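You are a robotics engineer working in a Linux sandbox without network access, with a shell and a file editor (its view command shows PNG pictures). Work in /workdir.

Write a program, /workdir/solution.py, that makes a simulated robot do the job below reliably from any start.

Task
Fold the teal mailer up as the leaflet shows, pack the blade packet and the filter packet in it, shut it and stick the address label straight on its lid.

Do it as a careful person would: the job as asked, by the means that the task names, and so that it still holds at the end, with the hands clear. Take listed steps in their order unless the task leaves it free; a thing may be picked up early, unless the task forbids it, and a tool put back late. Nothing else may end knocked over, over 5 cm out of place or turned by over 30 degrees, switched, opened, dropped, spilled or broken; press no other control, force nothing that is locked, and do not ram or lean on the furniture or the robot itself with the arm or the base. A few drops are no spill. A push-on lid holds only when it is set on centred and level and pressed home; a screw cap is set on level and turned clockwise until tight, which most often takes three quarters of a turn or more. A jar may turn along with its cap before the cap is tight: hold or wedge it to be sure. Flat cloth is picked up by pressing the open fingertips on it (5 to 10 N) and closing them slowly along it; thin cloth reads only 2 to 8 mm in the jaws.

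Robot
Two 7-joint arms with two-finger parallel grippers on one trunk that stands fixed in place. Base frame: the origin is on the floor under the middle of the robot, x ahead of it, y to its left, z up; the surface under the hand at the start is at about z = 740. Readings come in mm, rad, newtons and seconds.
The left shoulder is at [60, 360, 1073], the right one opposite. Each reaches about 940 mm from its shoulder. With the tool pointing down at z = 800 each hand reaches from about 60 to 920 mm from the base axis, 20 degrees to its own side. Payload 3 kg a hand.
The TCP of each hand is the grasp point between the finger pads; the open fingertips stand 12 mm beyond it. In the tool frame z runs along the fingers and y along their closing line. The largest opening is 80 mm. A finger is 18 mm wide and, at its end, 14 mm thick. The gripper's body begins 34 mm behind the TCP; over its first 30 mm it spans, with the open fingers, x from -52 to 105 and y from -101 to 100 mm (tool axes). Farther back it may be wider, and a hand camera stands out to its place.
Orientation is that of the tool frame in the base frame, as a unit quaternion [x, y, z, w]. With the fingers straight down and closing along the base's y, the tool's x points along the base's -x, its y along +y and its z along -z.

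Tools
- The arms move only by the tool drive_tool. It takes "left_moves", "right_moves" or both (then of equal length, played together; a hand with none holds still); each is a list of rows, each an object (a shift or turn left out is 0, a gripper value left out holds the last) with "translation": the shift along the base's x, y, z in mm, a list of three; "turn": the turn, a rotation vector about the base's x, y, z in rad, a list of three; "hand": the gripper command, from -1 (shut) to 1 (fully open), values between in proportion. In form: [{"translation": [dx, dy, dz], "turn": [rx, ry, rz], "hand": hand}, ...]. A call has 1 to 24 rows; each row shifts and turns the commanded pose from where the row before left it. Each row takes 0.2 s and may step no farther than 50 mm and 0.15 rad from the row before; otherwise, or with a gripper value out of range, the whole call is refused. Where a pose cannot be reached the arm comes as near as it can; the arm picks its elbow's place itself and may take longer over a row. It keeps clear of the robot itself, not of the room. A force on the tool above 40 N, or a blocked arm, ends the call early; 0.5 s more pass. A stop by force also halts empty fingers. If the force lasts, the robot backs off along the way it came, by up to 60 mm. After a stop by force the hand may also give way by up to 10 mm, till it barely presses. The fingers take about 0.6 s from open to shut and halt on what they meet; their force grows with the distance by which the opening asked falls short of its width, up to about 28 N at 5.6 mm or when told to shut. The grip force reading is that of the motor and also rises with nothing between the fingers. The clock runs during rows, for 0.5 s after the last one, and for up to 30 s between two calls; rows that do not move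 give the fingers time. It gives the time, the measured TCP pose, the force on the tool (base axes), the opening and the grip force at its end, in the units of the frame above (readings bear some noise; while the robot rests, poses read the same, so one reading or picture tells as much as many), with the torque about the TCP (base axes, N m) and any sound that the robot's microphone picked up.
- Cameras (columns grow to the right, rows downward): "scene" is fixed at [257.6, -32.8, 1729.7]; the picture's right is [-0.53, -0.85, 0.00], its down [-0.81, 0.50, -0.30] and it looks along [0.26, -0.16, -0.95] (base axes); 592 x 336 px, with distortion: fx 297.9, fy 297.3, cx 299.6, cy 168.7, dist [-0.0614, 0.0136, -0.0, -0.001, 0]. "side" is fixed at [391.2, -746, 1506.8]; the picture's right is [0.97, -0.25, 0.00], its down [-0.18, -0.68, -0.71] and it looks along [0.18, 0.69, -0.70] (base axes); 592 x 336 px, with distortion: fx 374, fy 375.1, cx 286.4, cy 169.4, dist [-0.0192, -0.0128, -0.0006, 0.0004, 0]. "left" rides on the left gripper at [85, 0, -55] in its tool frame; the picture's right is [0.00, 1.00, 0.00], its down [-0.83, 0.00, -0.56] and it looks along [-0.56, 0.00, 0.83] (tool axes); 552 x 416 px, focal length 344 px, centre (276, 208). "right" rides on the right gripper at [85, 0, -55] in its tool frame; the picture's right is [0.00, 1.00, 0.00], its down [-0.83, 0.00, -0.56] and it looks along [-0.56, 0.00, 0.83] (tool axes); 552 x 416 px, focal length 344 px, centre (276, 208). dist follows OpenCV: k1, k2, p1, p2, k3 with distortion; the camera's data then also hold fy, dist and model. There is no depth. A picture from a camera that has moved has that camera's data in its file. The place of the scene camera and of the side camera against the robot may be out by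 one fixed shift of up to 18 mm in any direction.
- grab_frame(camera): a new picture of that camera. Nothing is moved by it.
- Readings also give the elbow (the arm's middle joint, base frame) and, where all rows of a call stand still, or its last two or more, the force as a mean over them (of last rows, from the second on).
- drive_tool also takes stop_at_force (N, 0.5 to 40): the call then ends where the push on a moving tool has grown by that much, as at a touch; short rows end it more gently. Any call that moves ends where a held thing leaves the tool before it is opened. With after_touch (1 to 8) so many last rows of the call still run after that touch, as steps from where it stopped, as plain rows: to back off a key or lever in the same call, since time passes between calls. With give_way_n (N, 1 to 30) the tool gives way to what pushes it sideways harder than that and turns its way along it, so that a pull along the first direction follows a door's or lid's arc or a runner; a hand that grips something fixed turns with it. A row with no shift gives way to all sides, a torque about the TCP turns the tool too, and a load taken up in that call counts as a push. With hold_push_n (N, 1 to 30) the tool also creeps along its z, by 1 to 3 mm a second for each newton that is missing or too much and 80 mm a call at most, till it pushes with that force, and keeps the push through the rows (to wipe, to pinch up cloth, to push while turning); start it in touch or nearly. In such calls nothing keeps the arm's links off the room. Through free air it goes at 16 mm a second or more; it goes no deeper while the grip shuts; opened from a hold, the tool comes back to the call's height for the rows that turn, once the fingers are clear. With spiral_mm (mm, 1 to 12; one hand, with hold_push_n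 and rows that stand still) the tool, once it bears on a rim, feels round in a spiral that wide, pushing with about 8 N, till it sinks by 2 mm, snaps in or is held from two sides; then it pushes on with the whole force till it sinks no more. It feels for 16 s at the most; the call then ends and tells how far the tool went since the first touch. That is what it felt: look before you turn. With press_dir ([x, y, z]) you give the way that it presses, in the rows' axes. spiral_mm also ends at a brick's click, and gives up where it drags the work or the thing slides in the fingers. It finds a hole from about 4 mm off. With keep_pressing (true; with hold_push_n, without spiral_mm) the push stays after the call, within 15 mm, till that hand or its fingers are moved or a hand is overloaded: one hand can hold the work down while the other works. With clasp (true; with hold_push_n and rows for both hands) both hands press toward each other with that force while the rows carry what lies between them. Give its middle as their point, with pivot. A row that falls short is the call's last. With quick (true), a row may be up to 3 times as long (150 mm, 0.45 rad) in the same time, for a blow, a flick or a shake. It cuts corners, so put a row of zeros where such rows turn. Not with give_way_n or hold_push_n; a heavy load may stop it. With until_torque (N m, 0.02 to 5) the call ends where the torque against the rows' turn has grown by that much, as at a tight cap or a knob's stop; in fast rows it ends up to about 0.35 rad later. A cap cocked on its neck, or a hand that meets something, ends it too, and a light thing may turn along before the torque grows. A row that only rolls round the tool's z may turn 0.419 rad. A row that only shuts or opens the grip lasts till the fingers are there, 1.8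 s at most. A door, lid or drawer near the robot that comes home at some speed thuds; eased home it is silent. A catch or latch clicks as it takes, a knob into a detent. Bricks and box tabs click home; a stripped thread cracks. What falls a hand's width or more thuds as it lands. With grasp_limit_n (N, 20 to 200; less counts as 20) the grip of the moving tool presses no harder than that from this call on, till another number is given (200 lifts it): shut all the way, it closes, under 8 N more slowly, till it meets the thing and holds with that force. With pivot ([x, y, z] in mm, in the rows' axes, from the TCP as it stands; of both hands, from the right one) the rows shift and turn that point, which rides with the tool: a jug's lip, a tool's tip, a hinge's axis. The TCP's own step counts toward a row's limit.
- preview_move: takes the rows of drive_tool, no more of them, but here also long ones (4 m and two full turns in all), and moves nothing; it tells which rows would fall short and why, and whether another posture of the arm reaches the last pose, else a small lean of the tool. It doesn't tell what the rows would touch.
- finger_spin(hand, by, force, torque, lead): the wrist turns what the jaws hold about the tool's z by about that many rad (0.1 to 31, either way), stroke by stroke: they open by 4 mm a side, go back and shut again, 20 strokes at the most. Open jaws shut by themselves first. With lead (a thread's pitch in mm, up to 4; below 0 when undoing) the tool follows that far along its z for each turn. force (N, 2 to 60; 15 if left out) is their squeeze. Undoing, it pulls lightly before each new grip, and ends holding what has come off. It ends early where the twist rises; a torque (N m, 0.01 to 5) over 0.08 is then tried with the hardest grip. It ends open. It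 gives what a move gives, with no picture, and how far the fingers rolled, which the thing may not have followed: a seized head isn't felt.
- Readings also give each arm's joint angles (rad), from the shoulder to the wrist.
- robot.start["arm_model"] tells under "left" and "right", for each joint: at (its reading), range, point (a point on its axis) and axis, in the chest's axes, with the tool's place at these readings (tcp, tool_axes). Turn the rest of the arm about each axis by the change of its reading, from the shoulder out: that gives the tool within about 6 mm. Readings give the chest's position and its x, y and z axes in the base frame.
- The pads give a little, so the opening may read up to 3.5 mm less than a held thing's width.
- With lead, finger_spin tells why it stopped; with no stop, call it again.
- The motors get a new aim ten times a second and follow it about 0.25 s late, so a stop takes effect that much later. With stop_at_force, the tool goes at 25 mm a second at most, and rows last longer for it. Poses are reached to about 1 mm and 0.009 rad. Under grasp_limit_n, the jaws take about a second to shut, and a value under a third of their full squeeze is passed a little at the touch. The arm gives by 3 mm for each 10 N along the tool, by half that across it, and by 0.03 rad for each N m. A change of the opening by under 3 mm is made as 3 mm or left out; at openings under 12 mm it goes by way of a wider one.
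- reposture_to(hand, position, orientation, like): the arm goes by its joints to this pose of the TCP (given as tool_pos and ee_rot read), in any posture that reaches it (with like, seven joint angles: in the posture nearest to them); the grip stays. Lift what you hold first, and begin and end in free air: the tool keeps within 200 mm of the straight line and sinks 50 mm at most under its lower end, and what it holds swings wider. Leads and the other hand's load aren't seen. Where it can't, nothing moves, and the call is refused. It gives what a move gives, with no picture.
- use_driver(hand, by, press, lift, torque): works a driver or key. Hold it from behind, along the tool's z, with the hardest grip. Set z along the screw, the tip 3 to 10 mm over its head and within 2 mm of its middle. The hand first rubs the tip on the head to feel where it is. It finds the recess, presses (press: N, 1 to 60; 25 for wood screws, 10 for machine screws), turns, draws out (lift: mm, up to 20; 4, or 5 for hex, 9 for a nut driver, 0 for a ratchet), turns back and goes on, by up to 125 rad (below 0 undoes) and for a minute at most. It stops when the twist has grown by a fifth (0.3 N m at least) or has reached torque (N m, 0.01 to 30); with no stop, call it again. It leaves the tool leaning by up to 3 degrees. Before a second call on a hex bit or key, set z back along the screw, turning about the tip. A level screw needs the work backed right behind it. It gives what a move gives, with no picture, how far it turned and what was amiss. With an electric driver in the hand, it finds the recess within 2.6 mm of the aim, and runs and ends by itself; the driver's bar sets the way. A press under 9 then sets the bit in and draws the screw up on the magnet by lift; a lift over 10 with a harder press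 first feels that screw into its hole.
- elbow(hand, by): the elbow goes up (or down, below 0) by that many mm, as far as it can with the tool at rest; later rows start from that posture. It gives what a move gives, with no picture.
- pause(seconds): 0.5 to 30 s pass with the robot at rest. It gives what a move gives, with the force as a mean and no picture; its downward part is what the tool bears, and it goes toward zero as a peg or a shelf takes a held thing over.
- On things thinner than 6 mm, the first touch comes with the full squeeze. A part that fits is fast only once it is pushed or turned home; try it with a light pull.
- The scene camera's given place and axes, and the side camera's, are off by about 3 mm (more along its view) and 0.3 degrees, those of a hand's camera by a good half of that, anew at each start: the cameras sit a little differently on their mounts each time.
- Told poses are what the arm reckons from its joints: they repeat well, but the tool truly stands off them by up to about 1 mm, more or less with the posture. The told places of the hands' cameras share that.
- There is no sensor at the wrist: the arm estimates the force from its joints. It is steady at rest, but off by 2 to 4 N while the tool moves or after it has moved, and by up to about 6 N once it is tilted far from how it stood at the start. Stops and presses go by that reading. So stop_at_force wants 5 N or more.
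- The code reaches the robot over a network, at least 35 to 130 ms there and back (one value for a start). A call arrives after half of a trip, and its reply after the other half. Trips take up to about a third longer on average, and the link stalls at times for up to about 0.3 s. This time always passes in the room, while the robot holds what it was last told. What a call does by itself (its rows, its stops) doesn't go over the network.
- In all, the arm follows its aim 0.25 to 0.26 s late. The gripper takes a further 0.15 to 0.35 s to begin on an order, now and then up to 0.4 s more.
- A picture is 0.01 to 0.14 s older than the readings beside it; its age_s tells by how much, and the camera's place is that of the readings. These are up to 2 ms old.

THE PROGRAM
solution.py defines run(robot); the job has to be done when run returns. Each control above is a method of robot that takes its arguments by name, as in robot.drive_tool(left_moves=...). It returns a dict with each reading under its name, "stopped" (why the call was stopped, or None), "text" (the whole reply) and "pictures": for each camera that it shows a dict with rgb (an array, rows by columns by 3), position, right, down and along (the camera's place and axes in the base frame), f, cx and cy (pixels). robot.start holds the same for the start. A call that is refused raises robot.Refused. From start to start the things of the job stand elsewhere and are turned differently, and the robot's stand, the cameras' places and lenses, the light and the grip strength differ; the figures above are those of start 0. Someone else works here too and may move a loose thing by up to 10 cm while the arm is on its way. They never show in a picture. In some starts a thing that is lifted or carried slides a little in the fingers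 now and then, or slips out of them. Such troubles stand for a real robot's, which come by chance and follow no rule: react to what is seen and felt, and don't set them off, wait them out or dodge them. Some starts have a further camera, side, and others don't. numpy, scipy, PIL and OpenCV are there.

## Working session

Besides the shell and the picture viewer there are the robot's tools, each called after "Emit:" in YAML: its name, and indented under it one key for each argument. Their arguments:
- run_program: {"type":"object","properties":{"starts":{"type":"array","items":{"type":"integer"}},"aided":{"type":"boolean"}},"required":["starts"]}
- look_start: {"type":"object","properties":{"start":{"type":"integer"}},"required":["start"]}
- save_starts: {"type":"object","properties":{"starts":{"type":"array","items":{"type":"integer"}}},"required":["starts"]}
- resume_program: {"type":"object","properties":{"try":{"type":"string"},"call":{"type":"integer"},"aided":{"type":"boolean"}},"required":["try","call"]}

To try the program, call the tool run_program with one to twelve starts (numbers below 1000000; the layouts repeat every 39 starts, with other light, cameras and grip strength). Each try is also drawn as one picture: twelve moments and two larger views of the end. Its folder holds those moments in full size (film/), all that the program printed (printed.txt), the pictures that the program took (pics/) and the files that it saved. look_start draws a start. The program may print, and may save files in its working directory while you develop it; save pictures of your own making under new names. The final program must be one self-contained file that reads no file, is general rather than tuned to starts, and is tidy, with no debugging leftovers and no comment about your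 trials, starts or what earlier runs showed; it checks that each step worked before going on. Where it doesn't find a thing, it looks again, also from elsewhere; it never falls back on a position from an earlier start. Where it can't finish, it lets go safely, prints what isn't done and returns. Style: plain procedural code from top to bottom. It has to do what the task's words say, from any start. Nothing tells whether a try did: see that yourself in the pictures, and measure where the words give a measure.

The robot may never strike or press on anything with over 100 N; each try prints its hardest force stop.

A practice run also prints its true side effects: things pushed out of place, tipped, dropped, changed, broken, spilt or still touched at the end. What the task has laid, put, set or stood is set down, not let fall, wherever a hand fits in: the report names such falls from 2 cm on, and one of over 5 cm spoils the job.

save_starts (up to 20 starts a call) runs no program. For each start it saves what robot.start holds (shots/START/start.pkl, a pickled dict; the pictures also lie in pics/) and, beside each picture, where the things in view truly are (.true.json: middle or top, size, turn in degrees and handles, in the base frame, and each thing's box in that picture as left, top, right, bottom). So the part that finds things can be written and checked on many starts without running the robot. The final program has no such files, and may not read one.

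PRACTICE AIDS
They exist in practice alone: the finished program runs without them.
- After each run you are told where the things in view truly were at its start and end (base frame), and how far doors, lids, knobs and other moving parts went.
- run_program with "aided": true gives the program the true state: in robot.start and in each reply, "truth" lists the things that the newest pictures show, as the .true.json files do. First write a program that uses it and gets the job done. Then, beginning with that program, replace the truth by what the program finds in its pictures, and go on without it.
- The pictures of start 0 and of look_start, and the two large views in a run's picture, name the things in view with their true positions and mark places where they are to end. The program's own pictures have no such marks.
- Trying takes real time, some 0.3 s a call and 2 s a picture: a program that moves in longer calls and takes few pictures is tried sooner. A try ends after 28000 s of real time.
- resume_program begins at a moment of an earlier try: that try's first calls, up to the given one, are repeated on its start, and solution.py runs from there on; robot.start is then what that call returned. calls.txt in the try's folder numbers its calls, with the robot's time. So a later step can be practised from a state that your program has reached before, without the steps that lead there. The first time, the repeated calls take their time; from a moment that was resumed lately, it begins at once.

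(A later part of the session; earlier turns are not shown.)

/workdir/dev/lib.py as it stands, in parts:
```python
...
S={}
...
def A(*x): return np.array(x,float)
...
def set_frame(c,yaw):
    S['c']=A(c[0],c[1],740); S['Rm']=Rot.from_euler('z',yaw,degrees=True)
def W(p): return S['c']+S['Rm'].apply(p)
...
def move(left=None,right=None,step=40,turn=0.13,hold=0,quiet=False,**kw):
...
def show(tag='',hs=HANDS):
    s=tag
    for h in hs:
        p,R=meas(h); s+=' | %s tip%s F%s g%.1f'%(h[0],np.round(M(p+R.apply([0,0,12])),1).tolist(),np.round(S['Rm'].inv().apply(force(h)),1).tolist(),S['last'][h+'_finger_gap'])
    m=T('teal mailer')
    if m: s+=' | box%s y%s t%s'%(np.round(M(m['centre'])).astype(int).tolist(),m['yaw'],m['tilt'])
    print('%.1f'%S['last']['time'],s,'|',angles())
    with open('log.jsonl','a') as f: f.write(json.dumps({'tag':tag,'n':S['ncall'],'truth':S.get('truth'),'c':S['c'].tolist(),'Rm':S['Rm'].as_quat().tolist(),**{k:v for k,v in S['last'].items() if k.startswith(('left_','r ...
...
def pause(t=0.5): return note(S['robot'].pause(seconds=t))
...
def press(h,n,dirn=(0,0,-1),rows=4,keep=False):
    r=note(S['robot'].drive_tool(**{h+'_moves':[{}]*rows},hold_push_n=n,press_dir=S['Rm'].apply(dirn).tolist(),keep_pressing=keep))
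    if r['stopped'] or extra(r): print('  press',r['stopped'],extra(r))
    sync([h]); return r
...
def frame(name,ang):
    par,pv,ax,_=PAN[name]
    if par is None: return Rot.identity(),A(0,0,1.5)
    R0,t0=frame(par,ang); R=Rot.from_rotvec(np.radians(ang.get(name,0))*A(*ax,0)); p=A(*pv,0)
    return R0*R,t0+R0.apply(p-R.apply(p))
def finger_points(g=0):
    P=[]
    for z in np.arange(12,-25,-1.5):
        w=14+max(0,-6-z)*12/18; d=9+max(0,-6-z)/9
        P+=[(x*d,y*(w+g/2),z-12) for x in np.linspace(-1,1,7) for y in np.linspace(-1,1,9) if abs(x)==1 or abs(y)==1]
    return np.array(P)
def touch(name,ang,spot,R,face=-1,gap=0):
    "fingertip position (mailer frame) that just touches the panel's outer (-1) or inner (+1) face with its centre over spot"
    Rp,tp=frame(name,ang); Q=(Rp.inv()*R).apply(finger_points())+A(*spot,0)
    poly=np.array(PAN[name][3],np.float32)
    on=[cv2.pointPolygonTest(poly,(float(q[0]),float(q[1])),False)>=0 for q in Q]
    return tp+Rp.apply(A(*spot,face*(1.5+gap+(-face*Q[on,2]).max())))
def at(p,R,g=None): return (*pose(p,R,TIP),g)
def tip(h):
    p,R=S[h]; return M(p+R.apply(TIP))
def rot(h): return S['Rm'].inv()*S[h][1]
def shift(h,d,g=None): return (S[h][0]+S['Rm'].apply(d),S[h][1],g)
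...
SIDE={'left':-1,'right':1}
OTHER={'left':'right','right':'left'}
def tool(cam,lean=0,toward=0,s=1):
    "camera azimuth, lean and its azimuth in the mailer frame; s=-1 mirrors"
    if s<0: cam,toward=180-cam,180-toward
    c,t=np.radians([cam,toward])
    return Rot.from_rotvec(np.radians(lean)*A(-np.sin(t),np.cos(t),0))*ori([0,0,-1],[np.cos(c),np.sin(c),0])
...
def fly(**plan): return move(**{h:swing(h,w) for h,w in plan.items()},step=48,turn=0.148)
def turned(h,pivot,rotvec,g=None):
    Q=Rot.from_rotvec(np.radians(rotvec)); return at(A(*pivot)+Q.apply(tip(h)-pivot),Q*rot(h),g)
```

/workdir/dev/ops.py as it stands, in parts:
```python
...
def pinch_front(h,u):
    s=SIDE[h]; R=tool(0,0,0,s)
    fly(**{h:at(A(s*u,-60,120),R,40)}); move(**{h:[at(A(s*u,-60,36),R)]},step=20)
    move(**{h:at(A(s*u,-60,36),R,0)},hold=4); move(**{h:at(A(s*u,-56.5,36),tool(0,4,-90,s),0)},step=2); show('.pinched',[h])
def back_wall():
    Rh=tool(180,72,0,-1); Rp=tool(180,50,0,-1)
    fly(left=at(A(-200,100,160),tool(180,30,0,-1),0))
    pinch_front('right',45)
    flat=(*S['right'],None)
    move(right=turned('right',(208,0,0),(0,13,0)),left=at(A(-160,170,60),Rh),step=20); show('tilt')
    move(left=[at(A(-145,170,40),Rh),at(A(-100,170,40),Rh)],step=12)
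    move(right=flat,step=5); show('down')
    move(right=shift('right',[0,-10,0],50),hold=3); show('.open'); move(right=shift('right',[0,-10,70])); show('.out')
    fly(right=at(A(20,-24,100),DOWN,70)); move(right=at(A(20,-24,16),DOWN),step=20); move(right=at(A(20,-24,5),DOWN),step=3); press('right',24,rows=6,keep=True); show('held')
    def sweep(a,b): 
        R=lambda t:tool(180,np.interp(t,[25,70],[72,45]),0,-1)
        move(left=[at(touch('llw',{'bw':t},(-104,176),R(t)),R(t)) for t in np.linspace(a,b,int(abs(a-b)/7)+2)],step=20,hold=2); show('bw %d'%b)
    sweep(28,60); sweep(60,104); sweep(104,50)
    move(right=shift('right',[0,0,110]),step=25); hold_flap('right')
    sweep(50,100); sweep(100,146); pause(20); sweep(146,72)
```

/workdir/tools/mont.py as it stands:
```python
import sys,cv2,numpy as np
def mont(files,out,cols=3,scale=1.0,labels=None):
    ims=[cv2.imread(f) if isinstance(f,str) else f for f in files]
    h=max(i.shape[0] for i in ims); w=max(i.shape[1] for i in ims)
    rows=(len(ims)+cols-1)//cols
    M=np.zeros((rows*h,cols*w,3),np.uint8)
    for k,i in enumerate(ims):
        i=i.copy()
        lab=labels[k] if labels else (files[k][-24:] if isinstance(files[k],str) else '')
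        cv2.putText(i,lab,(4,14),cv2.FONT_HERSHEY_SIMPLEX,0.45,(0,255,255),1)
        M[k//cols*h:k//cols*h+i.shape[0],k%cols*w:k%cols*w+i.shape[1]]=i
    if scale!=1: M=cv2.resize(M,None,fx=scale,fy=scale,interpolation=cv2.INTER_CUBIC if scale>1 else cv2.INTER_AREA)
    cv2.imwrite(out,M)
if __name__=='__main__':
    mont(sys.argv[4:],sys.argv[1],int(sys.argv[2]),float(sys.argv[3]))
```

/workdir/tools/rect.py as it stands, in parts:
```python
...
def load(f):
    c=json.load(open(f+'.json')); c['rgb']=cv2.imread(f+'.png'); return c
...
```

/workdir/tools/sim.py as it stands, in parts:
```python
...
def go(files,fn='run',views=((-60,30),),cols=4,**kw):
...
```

View /workdir/out/m.png

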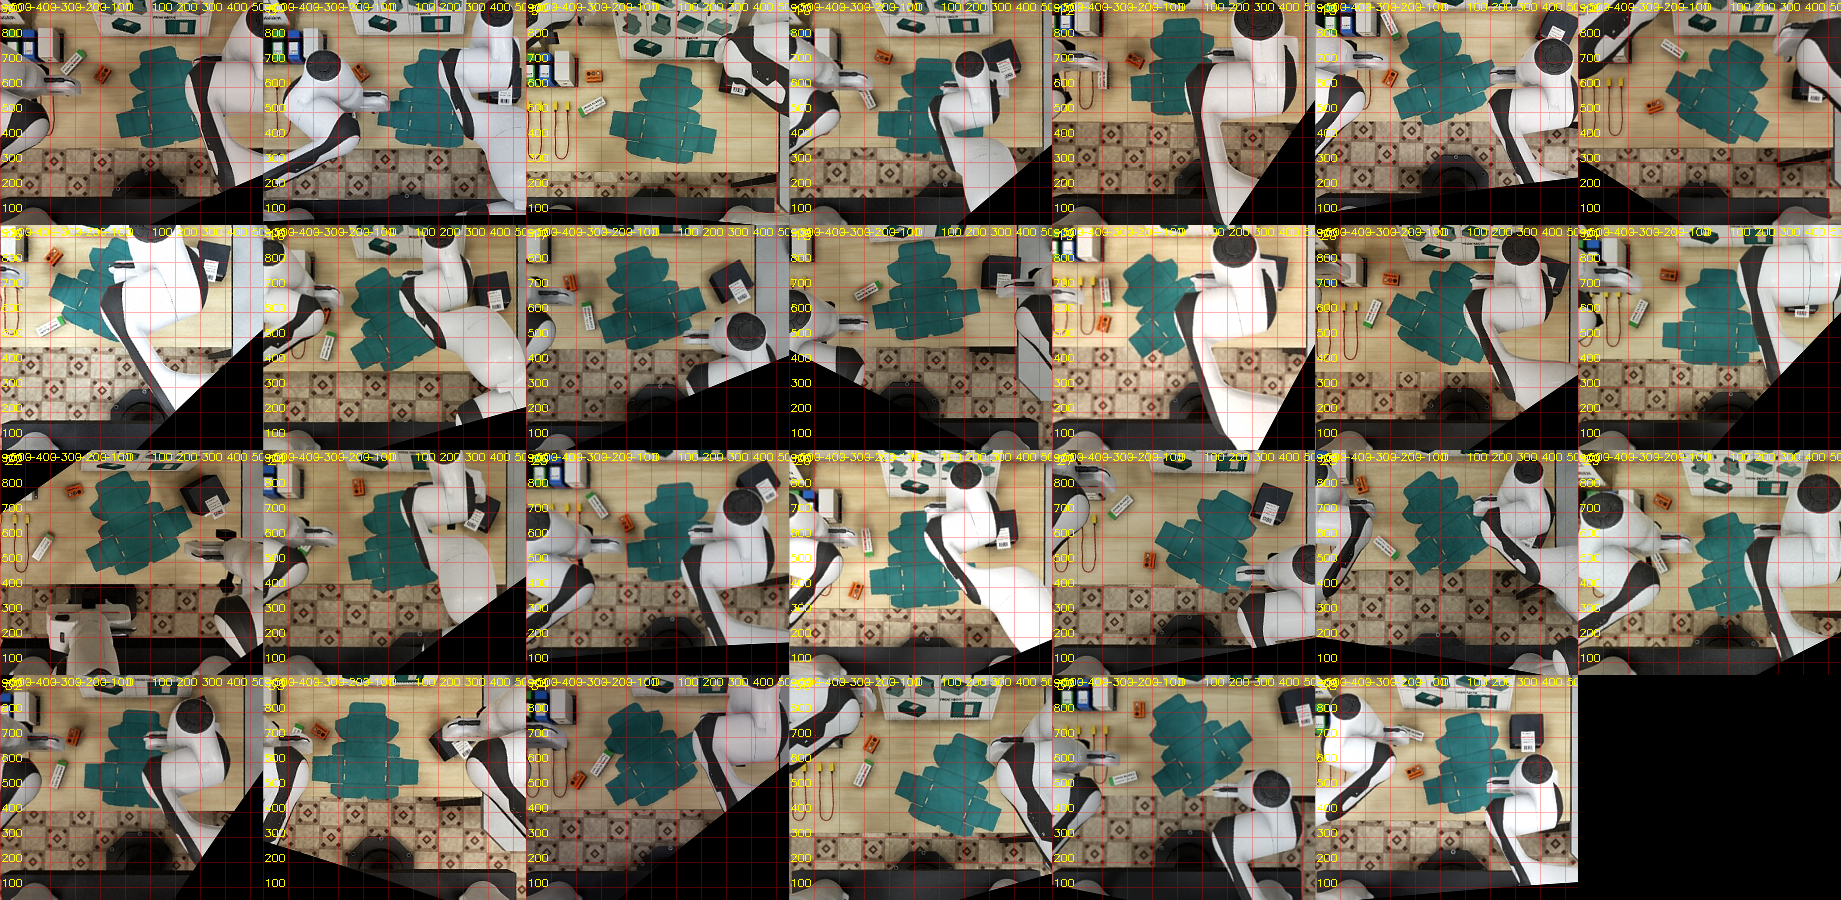

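```bash
cd /workdir
cat dev/e1.py; echo ----; cat dev/e2.py; echo ----; for r in 006 007 008 009 010 011 012 013 014; do echo "== $r"; cut -c1-200 runs/${r}_start31/printed.txt | tail -9; done; ls runs/012_start31
```

```text
def run(robot):
    init(robot); set_frame([595,-122.3],-90.4)
    Rh=ori(lean(42,90),[0,-1,0]); H=A(-9,0,12)
    u=-25
    Rf=ori([0,0,-1],[0,-1,0])
    move(right=(*pose([14,22,100],Rh,H),80),left=(*pose([u,-135,100],Rf,TIP),0))
    pic('side');pic('scene')
    move(right=pose([14,22,6],Rh,H),left=pose([u,-126,8],Rf,TIP))
    press('right',18,rows=6,keep=True); show('press',['right'])
    for N in (6,9,12):
        refit()
        move(left=pose([u,-126,5],Rf,TIP))
        move(left=pose([u,-124,2],Rf,TIP),step=1); press('left',5,rows=8); show('floor',['left'])
        p,Q=S['left']; move(left=(p+[0,0,0.5],Q),hold=1)
        show('up',['left']); press('left',N,(0,1,0),rows=10); show('push%d'%N)
        p0=M(S['left'][0]); th0=0
        for th in (5,10,15,22,30,40):
            def arc(t): t=np.radians(t); return 58*A(0,1-np.cos(t),np.sin(t))
            d=S['Rm'].apply(arc(th)-arc(th0)); th0=th; p,Q=S['left']; t=np.radians(th-3)
            move(left=(p+d,Q),step=2,hold_push_n=N,press_dir=S['Rm'].apply([0,np.cos(t),-np.sin(t)]).tolist(),quiet=True); sync(['left']); show('th%d'%th,['left'])
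            if th>=10 and ang('front wall')<3: break
        p,Q=S['left']; move(left=(p+S['Rm'].apply([0,-25,10]),Q),hold=2); show('rel')
        if ang('front wall')>10: break
    pic('left')
----
def run(robot):
    init(robot); refit()
    u=-35
    def Rf(l): return ori(lean(l,-90),[0,1,0])
    def at(th,r,ln,u=u):
        t=np.radians(th); n=A(0,np.sin(t),np.cos(t))
        return tipat(A(u,-54-r*np.cos(t),1.5+r*np.sin(t))-1.5*n,n,Rf(ln))
    def fold(a,b,dwell=0):
        move(left=[at(x,45,44) for x in np.linspace(a,b,6)],step=12,hold=3,quiet=True); 
        if dwell: pause(dwell)
        show('th%d'%b,['left'])
        move(left=[at(x,45,44) for x in np.linspace(b,a,6)],step=15,hold=3,quiet=True); show('   rel',['left'])
    fold(50,120); fold(50,120,15); fold(50,140); fold(55,155); fold(60,165); fold(60,165); fold(60,173)
    pause(20); show('wait',['left'])
    pic('left');pic('side')
----
== 006
th10 | l tip[-49.8, -118.2, 10.1] F[0.0, -0.2, -0.5] g0.0 | box[0, 1, 1] y-90.0 t0 | bw=0 fw=0 lfe=0 low=0 lid=-0 rbe=0 rfe=0 riw=-0 rlw=0 row=0 rwt=-0
th20 | l tip[-49.6, -115.7, 19.9] F[-0.1, -0.0, -0.6] g0.0 | box[0, 1, 1] y-90.0 t0 | bw=0 fw=0 lfe=0 low=0 lid=-0 rbe=0 rfe=0 riw=-0 rlw=0 row=0 rwt=-0
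th30 | l tip[-49.7, -110.6, 27.9] F[-1.5, 0.1, 0.7] g0.0 | box[0, 1, 1] y-90.0 t0 | bw=0 fw=0 lfe=0 low=0 lid=-0 rbe=0 rfe=0 riw=-0 rlw=0 row=0 rwt=-0
th45 | l tip[-49.1, -102.0, 38.4] F[-1.7, 0.1, -0.6] g0.0 | box[0, 1, 1] y-90.0 t0 | bw=0 fw=0 lfe=0 low=0 lwt=-0 rbe=0 rfe=0 riw=-0 rlw=0 row=0 rwt=-0
th60 | l tip[-49.7, -88.3, 42.9] F[-0.6, -0.4, -0.9] g0.0 | box[0, 1, 1] y-90.0 t0 | bw=0 fw=0 lfe=0 low=0 lwt=-0 rbe=0 rfe=0 riw=-0 rlw=0 row=0 rwt=-0
th75 | l tip[-49.6, -75.5, 44.2] F[-1.5, -1.2, 0.4] g0.0 | box[0, 1, 1] y-90.0 t0 | bw=0 fw=0 lfe=0 low=0 lwt=-0 rbe=0 rfe=0 riw=-0 rlw=0 row=0 rwt=-0
th88 | l tip[-49.8, -65.5, 43.9] F[-1.8, 0.2, 0.8] g0.0 | box[0, 1, 1] y-90.0 t0 | bw=0 fw=0 lfe=0 low=0 lwt=-0 rbe=0 rfe=0 riw=-0 rlw=0 row=0 rwt=-0
back | l tip[-49.0, -108.8, 44.4] F[-1.1, 1.0, -1.0] g0.0 | box[0, 1, 1] y-90.0 t0 | bw=0 fw=0 lfe=0 low=0 lid=-0 rbe=0 rfe=0 riw=-0 rlw=0 row=0 rwt=-0
wait | l tip[-49.1, -108.8, 44.1] F[-1.2, 1.0, -0.9] g0.0 | box[0, 1, 1] y-90.0 t0 | bw=0 fw=0 lfe=0 low=-0 lid=-0 rbe=0 rfe=0 riw=-0 rlw=0 row=0 rwt=-0
== 007
th45 | l tip[-23.8, -107.4, 38.5] F[-1.2, -16.5, 2.0] g0.0 | box[1, 9, 10] y-90.0 t9 | bw=9 fw=12 low=1 row=1
th60 | l tip[-25.0, -87.8, 43.9] F[-0.9, 0.3, -0.6] g0.0 | box[1, 10, 1] y-90.0 t0 | fw=15
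  SHORT left [ 0.1 -5.6 -0.9] 0.003 []
th75 | l tip[-24.9, -80.5, 44.5] F[-0.6, 1.0, 0.8] g0.0 | box[1, 10, 1] y-90.0 t0 | fw=15
  SHORT left [  0.1 -15.9  -0.6] 0.003 []
th88 | l tip[-24.9, -80.5, 44.4] F[-0.6, 0.9, 0.8] g0.0 | box[1, 10, 1] y-90.0 t0 | fw=15
  SHORT left [  0.9 -15.1  -0.3] 0.005 []
back | l tip[-24.1, -124.0, 44.7] F[0.4, 1.8, 0.7] g0.0 | box[1, 10, 1] y-90.0 t0 | fw=15
wait | l tip[-24.3, -123.9, 44.6] F[0.4, 2.0, 0.7] g0.0 | box[1, 10, 1] y-90.0 t0 | fw=15
== 008
  SHORT right [-14.3  -5.9  -0.9] 0.069 ['stops so far: 1, the hardest at 46 N']
  SHORT right [-14.5  -6.1  -1. ] 0.069 ['stops so far: 1, the hardest at 46 N']
wing25 left hand would fall short: row 23, 24 (row 23: the arm would meet the other arm; short by 7.0 mm and 0.0 rad; no clear posture reaches the last pose from here; it does with the tool turned by 
  STOP stopped in row 14 (left hand): the force on the tool passed its limit at 46 N (the readings are from after the stop) (hand on the other arm); the commanded pose is now the measured one
wing25 | l tip[-74.9, 0.8, 199.8] F[0.2, -1.6, 0.5] g0.0 | r tip[42.8, 1.7, 200.5] F[-0.7, 0.0, -1.3] g0.0 | box[122, 45, 1] y-90.0 t0 | 
cam45 every row is in reach 
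  SHORT left [-11.4   6.6   3.2] 0.083 ['stops so far: 2, the hardest at 46 N']
cam45 | l tip[19.3, 6.6, 203.9] F[-28.1, -1.4, -0.9] g0.0 | r tip[49.2, 5.0, 204.9] F[26.3, 1.0, -0.2] g0.0 | box[122, 45, 1] y-90.0 t0 | 
39.42976665496826
== 009
#16 th30 | l tip[-31.4, -99.9, 19.7] F[-0.0, 1.9, 0.8] g0.0 | box[0, 1, 1] y-90.0 t0 | 
#17 th88 | l tip[-31.8, -63.9, 41.9] F[0.3, -0.8, 2.4] g0.0 | box[0, 1, 1] y-90.0 t0 | 
#18 th100 | l tip[-31.9, -55.1, 41.1] F[-1.3, -1.4, 0.2] g0.0 | box[0, 1, 1] y-90.0 t0 | 
#19 th60 | l tip[-31.6, -84.0, 35.6] F[-0.4, 0.2, 1.4] g0.0 | box[0, 1, 1] y-90.0 t0 | 
#20 th110 | l tip[-32.2, -47.1, 38.9] F[-1.1, 0.2, 0.8] g0.0 | box[0, 1, 1] y-90.0 t0 | 
#21 th60 | l tip[-31.7, -84.2, 35.3] F[-0.5, -0.1, 2.1] g0.0 | box[0, 1, 1] y-90.0 t0 | 
#22 th120 | l tip[-31.9, -40.4, 35.0] F[0.8, -0.4, 0.5] g0.0 | box[0, 1, 1] y-90.0 t0 | 
#23 th60 | l tip[-32.1, -84.2, 35.5] F[-1.4, 0.8, 1.4] g0.0 | box[0, 1, 1] y-90.0 t0 | 
#24 wait | l tip[-32.2, -84.1, 35.5] F[-1.3, 0.8, 1.5] g0.0 | box[0, 1, 1] y-90.0 t0 | 
== 010
#16 th30 | l tip[-31.4, -100.4, 20.0] F[-0.7, 0.3, 2.1] g0.0 | box[-1, 3, 1] y-90.0 t0 | 
#17 th88 | l tip[-31.7, -64.0, 41.8] F[-0.4, -1.0, -0.3] g0.0 | box[-1, 3, 1] y-90.0 t0 | 
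#18 th100 | l tip[-32.1, -54.8, 40.9] F[-0.8, -1.3, 2.4] g0.0 | box[-1, 3, 1] y-90.0 t0 | 
#19 th60 | l tip[-31.9, -84.6, 35.8] F[-0.3, 1.4, 1.3] g0.0 | box[-1, 3, 1] y-90.0 t0 | 
#20 th110 | l tip[-32.2, -47.7, 38.7] F[-0.3, -1.2, 1.2] g0.0 | box[-1, 3, 1] y-90.0 t0 | 
#21 th60 | l tip[-32.4, -84.7, 35.7] F[-0.8, 1.4, 0.2] g0.0 | box[-1, 3, 1] y-90.0 t0 | 
#22 th120 | l tip[-32.3, -40.4, 35.5] F[0.2, -1.3, 0.4] g0.0 | box[-1, 3, 1] y-90.0 t0 | 
#23 th60 | l tip[-32.0, -84.3, 35.7] F[-0.4, 0.4, 0.4] g0.0 | box[-1, 3, 1] y-90.0 t0 | 
#24 wait | l tip[-31.9, -84.3, 35.6] F[-0.2, 0.4, 0.4] g0.0 | box[-1, 3, 1] y-90.0 t0 | 
== 011
#9 phi8 | l tip[-24.2, -71.5, 7.9] F[-1.1, 1.4, 9.5] g67.7 | box[1, 2, 1] y-90.0 t0 | fw=1
#10 phi14 | l tip[-24.1, -70.7, 12.7] F[-1.5, 1.6, 8.7] g67.7 | box[1, 2, 1] y-90.0 t0 | fw=1
#11 phi20 | l tip[-24.3, -69.1, 17.4] F[-1.1, 3.1, 8.9] g63.6 | box[1, 1, 1] y-90.0 t0 | fw=1
#12 phi28 | l tip[-24.4, -66.5, 23.0] F[-2.4, 2.3, 8.4] g63.1 | box[1, 1, 1] y-90.0 t0 | fw=1
#13 phi36 | l tip[-24.7, -63.3, 27.2] F[-1.1, -0.1, 11.3] g59.5 | box[1, 0, 1] y-90.0 t0 | fw=1
#14 phi42 | l tip[-24.7, -60.4, 29.6] F[-1.2, 1.6, 11.0] g55.7 | box[1, -1, 1] y-90.0 t0 | fw=1
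#16 open | l tip[-22.3, -58.8, 36.5] F[-1.1, -2.7, 12.9] g78.5 | box[3, 7, 1] y-90.0 t0 | fw=1
#17 up | l tip[-24.8, -64.0, 84.0] F[-0.3, 1.0, -0.9] g79.9 | box[2, 6, 1] y-90.0 t0 | fw=1
#18 wait | l tip[-24.8, -64.0, 83.9] F[-0.2, 1.1, -1.0] g79.9 | box[2, 6, 1] y-90.0 t0 | fw=1
== 012
#12 phi20 | l tip[-22.6, -70.0, 15.2] F[-1.1, -0.3, 17.1] g59.3 | box[2, 5, 1] y-90.0 t0 | fw=1
#14 up | l tip[-25.2, -73.6, 65.9] F[0.1, -0.8, -0.9] g79.9 | box[1, 4, 2] y-90.0 t0 | fw=1
  STOP stopped in row 11 (right hand): the force on the tool passed its limit at 40 N (the readings are from after the stop); the commanded pose is now the measured one
#18 near | l tip[-31.3, -123.8, 0.3] F[-0.2, 0.1, 2.3] g0.0 | r tip[12.6, 15.5, 9.1] F[0.2, 1.4, 2.6] g79.9 | box[0, 1, 1] y-90.0 t0 | fw=1
  STOP stopped in row 9 (left hand): the force on the tool passed its limit at 40 N (the readings are from after the stop); the commanded pose is now the measured one
#19 push | l tip[-32.4, -112.6, 0.5] F[-0.6, 0.2, 0.1] g10.1 | r tip[12.6, 15.5, 9.2] F[0.7, 1.5, -0.4] g79.9 | box[0, 8, 1] y-91.0 t0 | 
#20 th5 | l tip[-32.4, -109.6, 3.9] F[-0.6, 0.3, 0.2] g0.0 | box[1, 10, 1] y-91.0 t0 | fw=1
#21 th10 | l tip[-31.9, -109.1, 8.0] F[1.1, -0.0, -0.3] g0.0 | box[1, 10, 1] y-91.0 t0 | fw=1
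#22 th20 | l tip[-32.1, -106.8, 15.7] F[-0.6, -0.5, -0.3] g0.0 | box[1, 10, 1] y-91.0 t0 | fw=1
== 013
#21 th60 | l tip[-31.9, -86.8, 36.6] F[-1.3, -4.1, -0.6] g0.0 | box[0, 1, 1] y-90.0 t0 | fw=58
#22 th20 | l tip[-32.0, -106.4, 9.8] F[0.5, -0.4, 1.5] g0.0 | box[0, 1, 1] y-90.0 t0 | fw=28
#23 th90 | l tip[-31.9, -61.8, 45.0] F[-0.8, -4.6, -0.5] g0.0 | box[0, 1, 1] y-90.0 t0 | fw=88
#24 th45 | l tip[-31.6, -96.2, 29.0] F[-0.9, 0.8, 1.6] g0.0 | box[0, 1, 1] y-90.0 t0 | fw=44
#25 th105 | l tip[-32.3, -48.8, 43.2] F[-0.5, -3.4, 0.8] g0.0 | box[0, 1, 1] y-90.0 t0 | fw=104
#26 th60 | l tip[-31.8, -85.6, 36.8] F[0.2, -0.9, 1.2] g0.0 | box[0, 1, 1] y-90.0 t0 | fw=59
#27 th120 | l tip[-31.9, -36.9, 37.9] F[0.1, -3.6, 0.6] g0.0 | box[0, 1, 1] y-90.0 t0 | fw=119
#28 th60 | l tip[-32.1, -85.1, 36.8] F[-0.8, 0.5, 2.2] g0.0 | box[0, 1, 1] y-90.0 t0 | fw=61
#29 wait | l tip[-32.1, -85.2, 36.8] F[-0.7, 0.6, 2.2] g0.0 | r tip[11.6, 14.8, 8.7] F[2.7, 2.0, 22.3] g79.9 | box[-1, 1, 1] y-90.0 t0 | fw=61
== 014
#8 th155 | l tip[-35.4, -19.9, 29.1] F[-2.8, -14.1, 13.8] g0.0 | box[-1, 0, 1] y-90.0 t0 | fw=145 lfe=-22 rfe=-22
#9    rel | l tip[-35.6, -88.6, 32.8] F[-0.3, 0.2, 2.3] g0.0 | box[-1, 0, 1] y-90.0 t0 | fw=81 lfe=-8 rfe=-8
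#10 th165 | l tip[-35.6, -17.5, 26.1] F[-6.9, -13.6, 18.7] g0.0 | box[-1, 0, 1] y-90.0 t0 | fw=151 lfe=-41 rfe=-41
#11    rel | l tip[-35.9, -85.5, 35.0] F[-0.3, 0.3, 2.7] g0.0 | box[-1, 0, 1] y-90.0 t0 | fw=85 lfe=-24 rfe=-24
#12 th165 | l tip[-35.8, -16.0, 23.5] F[-5.5, -12.1, 15.0] g0.0 | box[-1, 0, 1] y-90.0 t0 | fw=156 lfe=-59 rfe=-61
#13    rel | l tip[-36.1, -85.5, 35.3] F[-0.2, -1.5, 1.0] g0.0 | box[-1, 0, 1] y-90.0 t0 | fw=88 lfe=-27 rfe=-28
#14 th173 | l tip[-35.4, -15.6, 22.7] F[-4.1, -14.1, 23.9] g0.0 | box[-1, 0, 1] y-90.0 t0 | fw=157 lfe=-59 rfe=-65
#15    rel | l tip[-35.9, -85.1, 35.6] F[-1.8, 1.9, 1.3] g0.0 | box[-1, 0, 1] y-90.0 t0 | fw=90 lfe=-29 rfe=-31
#16 wait | l tip[-35.9, -85.1, 35.6] F[-1.9, 2.0, 1.3] g0.0 | box[-1, 0, 1] y-90.0 t0 | fw=90 lfe=-29 rfe=-31
calls.txt
film
film.png
log.jsonl
pics
printed.txt
solution.py
```

```bash
cd /workdir
python3 -c "
import json,glob
th={}
for f in glob.glob('shots/31/pics/*.true.json'):
    for t in json.load(open(f))['things']: th[t['name']]=t
for k in ('lid','back wall','tuck flap','left lid wing','left back ear','left outer wall','left wall top','left inner wall'): print(th['teal mailer '+k])
print(list(th))
"; tail -1 runs/025_start31/log.jsonl | cut -c1-1500
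```

```text
{"tag": "", "n": 15, "truth": [{"name": "teal mailer", "centre": [554.0, -55.0, 742.0], "size": [176.0, 108.0, 3.0], "yaw": -91.0, "tilt": 0, "foot_top_z": [740.0, 743.0]}, {"name": "blade packet", "centre": [575.0, 213.0, 748.0], "size": [110.0, 34.0, 17.0], "yaw": 47.0, "tilt": 0, "foot_top_z": [740.0, 757.0]}, {"name": "teal mailer inside", "top": [558.0, -56.0, 743.0], "size": [132.0, 81.0], "yaw": -91.0}, {"name": "filter packet", "centre": [721.0, 181.0, 748.0], "size": [62.0, 42.0, 17.0], "yaw": -72.0, "tilt": 0, "foot_top_z": [740.0, 757.0]}, {"name": "address label", "centre": [614.0, -404.0, 815.0], "size": [50.0, 75.0, 0.0], "yaw": -94.0, "tilt": 0, "foot_top_z": [815.0, 816.0]}, {"name": "teal mailer right front ear", "centre": [496.0, -163.0, 769.0], "handles": [[496.0, -181.0, 765.0]], "moves": "turns", "axis": [-0.07, 0.0, 1.0], "pivot": [496.0, -139.0, 771.0], "now": 0.1, "shut_open": [90.0, 0.0]}, {"name": "teal mailer left wall top", "centre": [555.0, 30.0, 800.0], "moves": "turns", "axis": [1.0, -0.02, 0.0], "pivot": [555.0, 33.0, 800.0], "now": 89.6, "shut_open": [90.0, 0.0]}, {"name": "teal mailer front wall", "centre": [498.0, -55.0, 770.0], "moves": "turns", "axis": [0.02, 1.0, 0.0], "pivot": [500.0, -55.0, 742.0], "now": 86.0, "shut_open": [90.0, 0.0]}, {"name": "teal mailer left inner wall", "centre": [555.0, 26.0, 771.0], "handles": [[555.0, 25.0, 750.0]], "moves": "turns", "axis": [1.0, -0.02, 0.0], "pivot": [555.0, 27.0, 800.0], "now": 89.7, "shut_Traceback (most recent call last):
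  File "<string>", line 6, in <module>
    for k in ('lid','back wall','tuck flap','left lid wing','left back ear','left outer wall','left wall top','left inner wall'): print(th['teal mailer '+k])
                                                                                                                                        ~~^^^^^^^^^^^^^^^^^^
KeyError: 'teal mailer lid'
```

```bash
cd /workdir; tail -1 runs/025_start31/log.jsonl | python3 -c "
import json,sys
for t in json.loads(sys.stdin.read())['truth']:
    if 'now' in t: print(t['name'][12:],t['pivot'],t['now'],t['shut_open'],t.get('handles'))
    else: print(t)
"
```

```text
{'name': 'teal mailer', 'centre': [554.0, -55.0, 742.0], 'size': [176.0, 108.0, 3.0], 'yaw': -91.0, 'tilt': 0, 'foot_top_z': [740.0, 743.0]}
{'name': 'blade packet', 'centre': [575.0, 213.0, 748.0], 'size': [110.0, 34.0, 17.0], 'yaw': 47.0, 'tilt': 0, 'foot_top_z': [740.0, 757.0]}
{'name': 'teal mailer inside', 'top': [558.0, -56.0, 743.0], 'size': [132.0, 81.0], 'yaw': -91.0}
{'name': 'filter packet', 'centre': [721.0, 181.0, 748.0], 'size': [62.0, 42.0, 17.0], 'yaw': -72.0, 'tilt': 0, 'foot_top_z': [740.0, 757.0]}
{'name': 'address label', 'centre': [614.0, -404.0, 815.0], 'size': [50.0, 75.0, 0.0], 'yaw': -94.0, 'tilt': 0, 'foot_top_z': [815.0, 816.0]}
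right front ear [496.0, -139.0, 771.0] 0.1 [90.0, 0.0] [[496.0, -181.0, 765.0]]
left wall top [555.0, 33.0, 800.0] 89.6 [90.0, 0.0] None
front wall [500.0, -55.0, 742.0] 86.0 [90.0, 0.0] None
left inner wall [555.0, 27.0, 800.0] 89.7 [90.0, 0.0] [[555.0, 25.0, 750.0]]
left outer wall [555.0, 33.0, 742.0] 89.5 [90.0, 0.0] None
left front ear [499.0, 30.0, 771.0] 89.4 [90.0, 0.0] [[541.0, 30.0, 768.0]]
right outer wall [552.0, -144.0, 742.0] 0.8 [90.0, 0.0] None
right wall top [551.0, -202.0, 742.0] 1.2 [90.0, 0.0] None
right inner wall [551.0, -209.0, 743.0] 1.3 [90.0, 0.0] [[551.0, -258.0, 746.0]]
left back ear [639.0, 28.0, 742.0] 0.6 [90.0, 0.0] [[634.0, 70.0, 742.0]]
right back ear [636.0, -142.0, 742.0] 1.3 [90.0, 0.0] [[630.0, -184.0, 743.0]]
```

```bash
cd /workdir; python3 - <<'E'
s=open('dev/ops.py').read()
i=s.index('def back_wall')
s=s[:i]+'''def point(name,ang,spot,off=0):
    R,t=frame(name,ang); return t+R.apply(A(*spot,off))
def hold_card(h,p,R,g,n=24):
    low=R.apply(finger_points(g))[:,2].min(); z=3-low
    fly(**{h:at(A(*p,z+90),R,g)}); move(**{h:at(A(*p,z+22),R)},step=25); move(**{h:at(A(*p,z+2),R)},step=4); press(h,n,rows=6,keep=True)
def sweep(h,name,st,spot,R,a,b,step=12,hold=2):
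    move(**{h:[at(touch(name,{**st,name:t},spot,R),R) for t in np.linspace(a,b,int(abs(a-b)/9)+2)]},step=step,hold=hold); show('%s %d'%(name,b))
def tuck(dv=0):
    Rh=tool(180,46,0,-1)
    fly(left=at(A(-200,100,160),tool(180,30,0,-1),0))
    pinch_front('right',45)
    if dv: set_frame(W([0,dv,0]),S['Rm'].as_euler('zyx',degrees=True)[0]); move(right=shift('right',[0,dv,0]),step=10)
    flat=(*S['right'],None)
    move(right=turned('right',(208,0,0),(0,9,0)),left=at(A(-125,246,70),Rh),step=20); show('tilt')
    move(left=[at(A(-110,246,10),Rh),at(A(-57,246,10),Rh)],step=12)
    move(right=flat,step=5); show('down')
    move(right=shift('right',[0,-4,0],40),hold=3); show('.open'); move(right=shift('right',[0,-5,70])); show('.out')
    hold_card('right',(45,140),tool(90,42,-90),36); show('held')
    sweep('left','tf',{},(-58,250),Rh,40,100); sweep('left','tf',{},(-58,250),Rh,100,176); pause(15)
    sweep('left','tf',{},(-58,250),Rh,176,100)
    move(left=[shift('left',[-30,10,20]),shift('left',[-60,0,100])],right=[shift('right',[0,0,30]),shift('right',[0,-20,100])]); show('up')
def pinch_tuck(h,u,lean=20):
    s=SIDE[h]; R=tool(0,lean,0,s); p=A(s*u,212,24)
    fly(**{h:at(p-R.apply([0,0,90]),R,44)}); move(**{h:at(p,R)},step=20)
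    move(**{h:at(p+A(0,3,0),R,0)},hold=4); show('.pinched',[h])
def wing(h):
    s=SIDE[h]; o=OTHER[h]; n=h[0]+'lw'; Rh=tool(180,46,0,s)
    fly(**{h:at(A(s*190,150,140),tool(180,30,0,s),0)})
    pinch_tuck(o,20); flat=turned(o,(0,216.6,1.5),(15,0,0))
    move(**{o:shift(o,[0,0,45]),h:at(A(s*160,184,60),Rh)},step=15); show('lift')
    move(**{h:[at(A(s*150,184,10),Rh),at(A(s*111,184,10),Rh)]},step=12)
    move(**{o:flat},step=5); press(o,10,keep=True); show('down')
    sweep(h,n,{},(s*114,182),Rh,40,100); sweep(h,n,{},(s*114,182),Rh,100,156); pause(12); sweep(h,n,{},(s*114,182),Rh,156,90)
    move(**{h:[shift(h,[s*20,0,10]),shift(h,[s*50,0,100])]}); show('up')
def let_go(h,g=40):
    move(**{h:shift(h,[0,0,0],g)},hold=3); move(**{h:shift(h,-rot(h).apply([0,0,80]))})
def back_wall():
    pinch_tuck('left',5,10)
    hold_card('right',(25,-12),tool(-90,20,-90),70); show('held')
    p0,R0=tip('left')-A(0,216.6,1.5),rot('left')
    def grip(t,lam,turn):
        Q=Rot.from_rotvec([np.radians(turn),0,0]); return at(point('lid',{'bw':t,'lid':lam-t},(0,216.6))+Q.apply(p0),Q*R0)
    low=lambda t:-np.degrees(np.arcsin(58*np.sin(np.radians(t))/104.6))
    move(left=[grip(t,t,t*0.6) for t in(15,30,45)],step=15,hold=2); show('lift')
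    move(left=[grip(t,l,max(l,0)*0.6) for t,l in((35,28),(22,13),(8,-1),(6,low(6)))],step=12,hold=2); show('low')
    move(left=[grip(t,low(t),0) for t in(12,20,30,45)],step=4,hold=2); show('tent')
    move(left=[grip(t,l,0) for t,l in((60,-24),(80,-20),(100,-10),(120,0),(136,6))],step=8,hold=2); show('over'); pause(15)
    move(left=[grip(t,l,0) for t,l in((120,6),(100,5),(80,4))],step=10,hold=2); show('back')
    let_go('left'); move(right=shift('right',[0,0,110]),step=25); show('free')
'''
open('dev/ops.py','w').write(s)
E
cat > /tmp/t.py <<'E'
import sys; sys.path.insert(0,'/workdir/tools')
from sim import *
def f(G,rb):
    G['init'](rb); G['refit'](); G['tuck'](-50)
go(['dev/lib.py','dev/ops.py'],fn=f,c=(554,-56),yaw=-91,rest={'fw':80},views=((-150,25),))
E
python3 /tmp/t.py
```

```text
10.6 .pinched | r tip[45.0, -56.6, 36.1] F[-0.0, -0.6, 0.5] g2.7 | box[0, 0, 2] y-91.0 t0 | fw=86
        Rf+/fw:32 Rf-/fw:28 
14.2 tilt | l tip[-125.0, 246.0, 70.0] F[-0.0, -0.0, 0.0] g0.0 | r tip[52.6, -56.5, 61.0] F[-0.2, 0.0, -0.1] g2.7 | box[3, 0, 30] y-91.0 t9 | fw=82
        Rf+/fw:28 Rf-/fw:30 
18.6 down | l tip[-57.3, 246.0, 10.0] F[-1.8, 0.1, -0.3] g0.0 | r tip[45.5, -56.6, 36.2] F[2.8, -0.5, 1.4] g2.8 | box[2, 1, 6] y-92.4 t5 | fw=91
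        Lbody/llw:3 Lf+mid/tf:2 Lf+/tf:2 Rf+/fw:29 Rf-/fw:28 
19.9 .open | l tip[-57.0, 246.0, 10.0] F[-0.1, 0.0, -0.2] g0.0 | r tip[45.0, -60.5, 36.0] F[0.0, 0.0, -0.0] g40.0 | box[4, 7, 4] y-94.6 t4 | fw=80
        Lf+mid/tf:0 Lf+/tf:0 Rf+/fw:11 Rf-/fw:11 
20.8 .out | l tip[-57.0, 246.0, 10.0] F[-0.1, 0.0, -0.2] g0.0 | r tip[45.0, -65.5, 106.0] F[-0.0, 0.0, -0.0] g40.0 | box[4, 7, 4] y-94.6 t4 | fw=80
        Lf+/tf:0 
29.0 held | l tip[-57.5, 246.3, 9.0] F[-2.8, 1.6, -5.3] g0.0 | r tip[45.2, 139.9, 11.5] F[0.7, -0.7, 24.0] g36.0 | box[3, 7, 2] y-94.8 t0 | fw=80 lid=9
        Lf+/tf:6 Rf+/lid:17 Rf-/lid:7 
  STOP 40 N on left
29.8 tf 100 | l tip[-57.8, 251.5, 6.5] F[-0.2, -0.0, 0.2] g0.0 | r tip[45.4, 140.2, 10.7] F[1.9, 1.2, 24.0] g36.0 | box[3, 8, 2] y-95.4 t0 | fw=80 lid=7
        Lf+/table:10 Lf+/tf:6 Lf-/table:21 Rf+/lid:17 Rf-/lid:8 
  STOP 40 N on left
31.6 tf 176 | l tip[-62.9, 223.3, 39.0] F[-2.4, 7.1, -4.6] g0.0 | r tip[45.8, 136.5, 16.5] F[4.1, -18.7, 24.1] g36.1 | box[12, 3, 2] y-91.5 t0 | fw=80 lid=26
        Lf+/lid:25 Lf+/tf:15 Rf+/lid:27 Rf-/lid:16 
  STOP 40 N on left
32.9 abort | l tip[-65.9, 219.5, 33.7] F[-3.1, 7.9, -4.1] g0.0 | r tip[45.8, 136.5, 15.9] F[5.2, -18.9, 24.0] g35.8 | box[18, 0, 2] y-88.8 t0 | fw=80 lid=23
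        Lf+/lid:34 Lf+/tf:16 Rf+/lid:16 Rf-/lid:30 
calls 19 time 33 cpu 6
```

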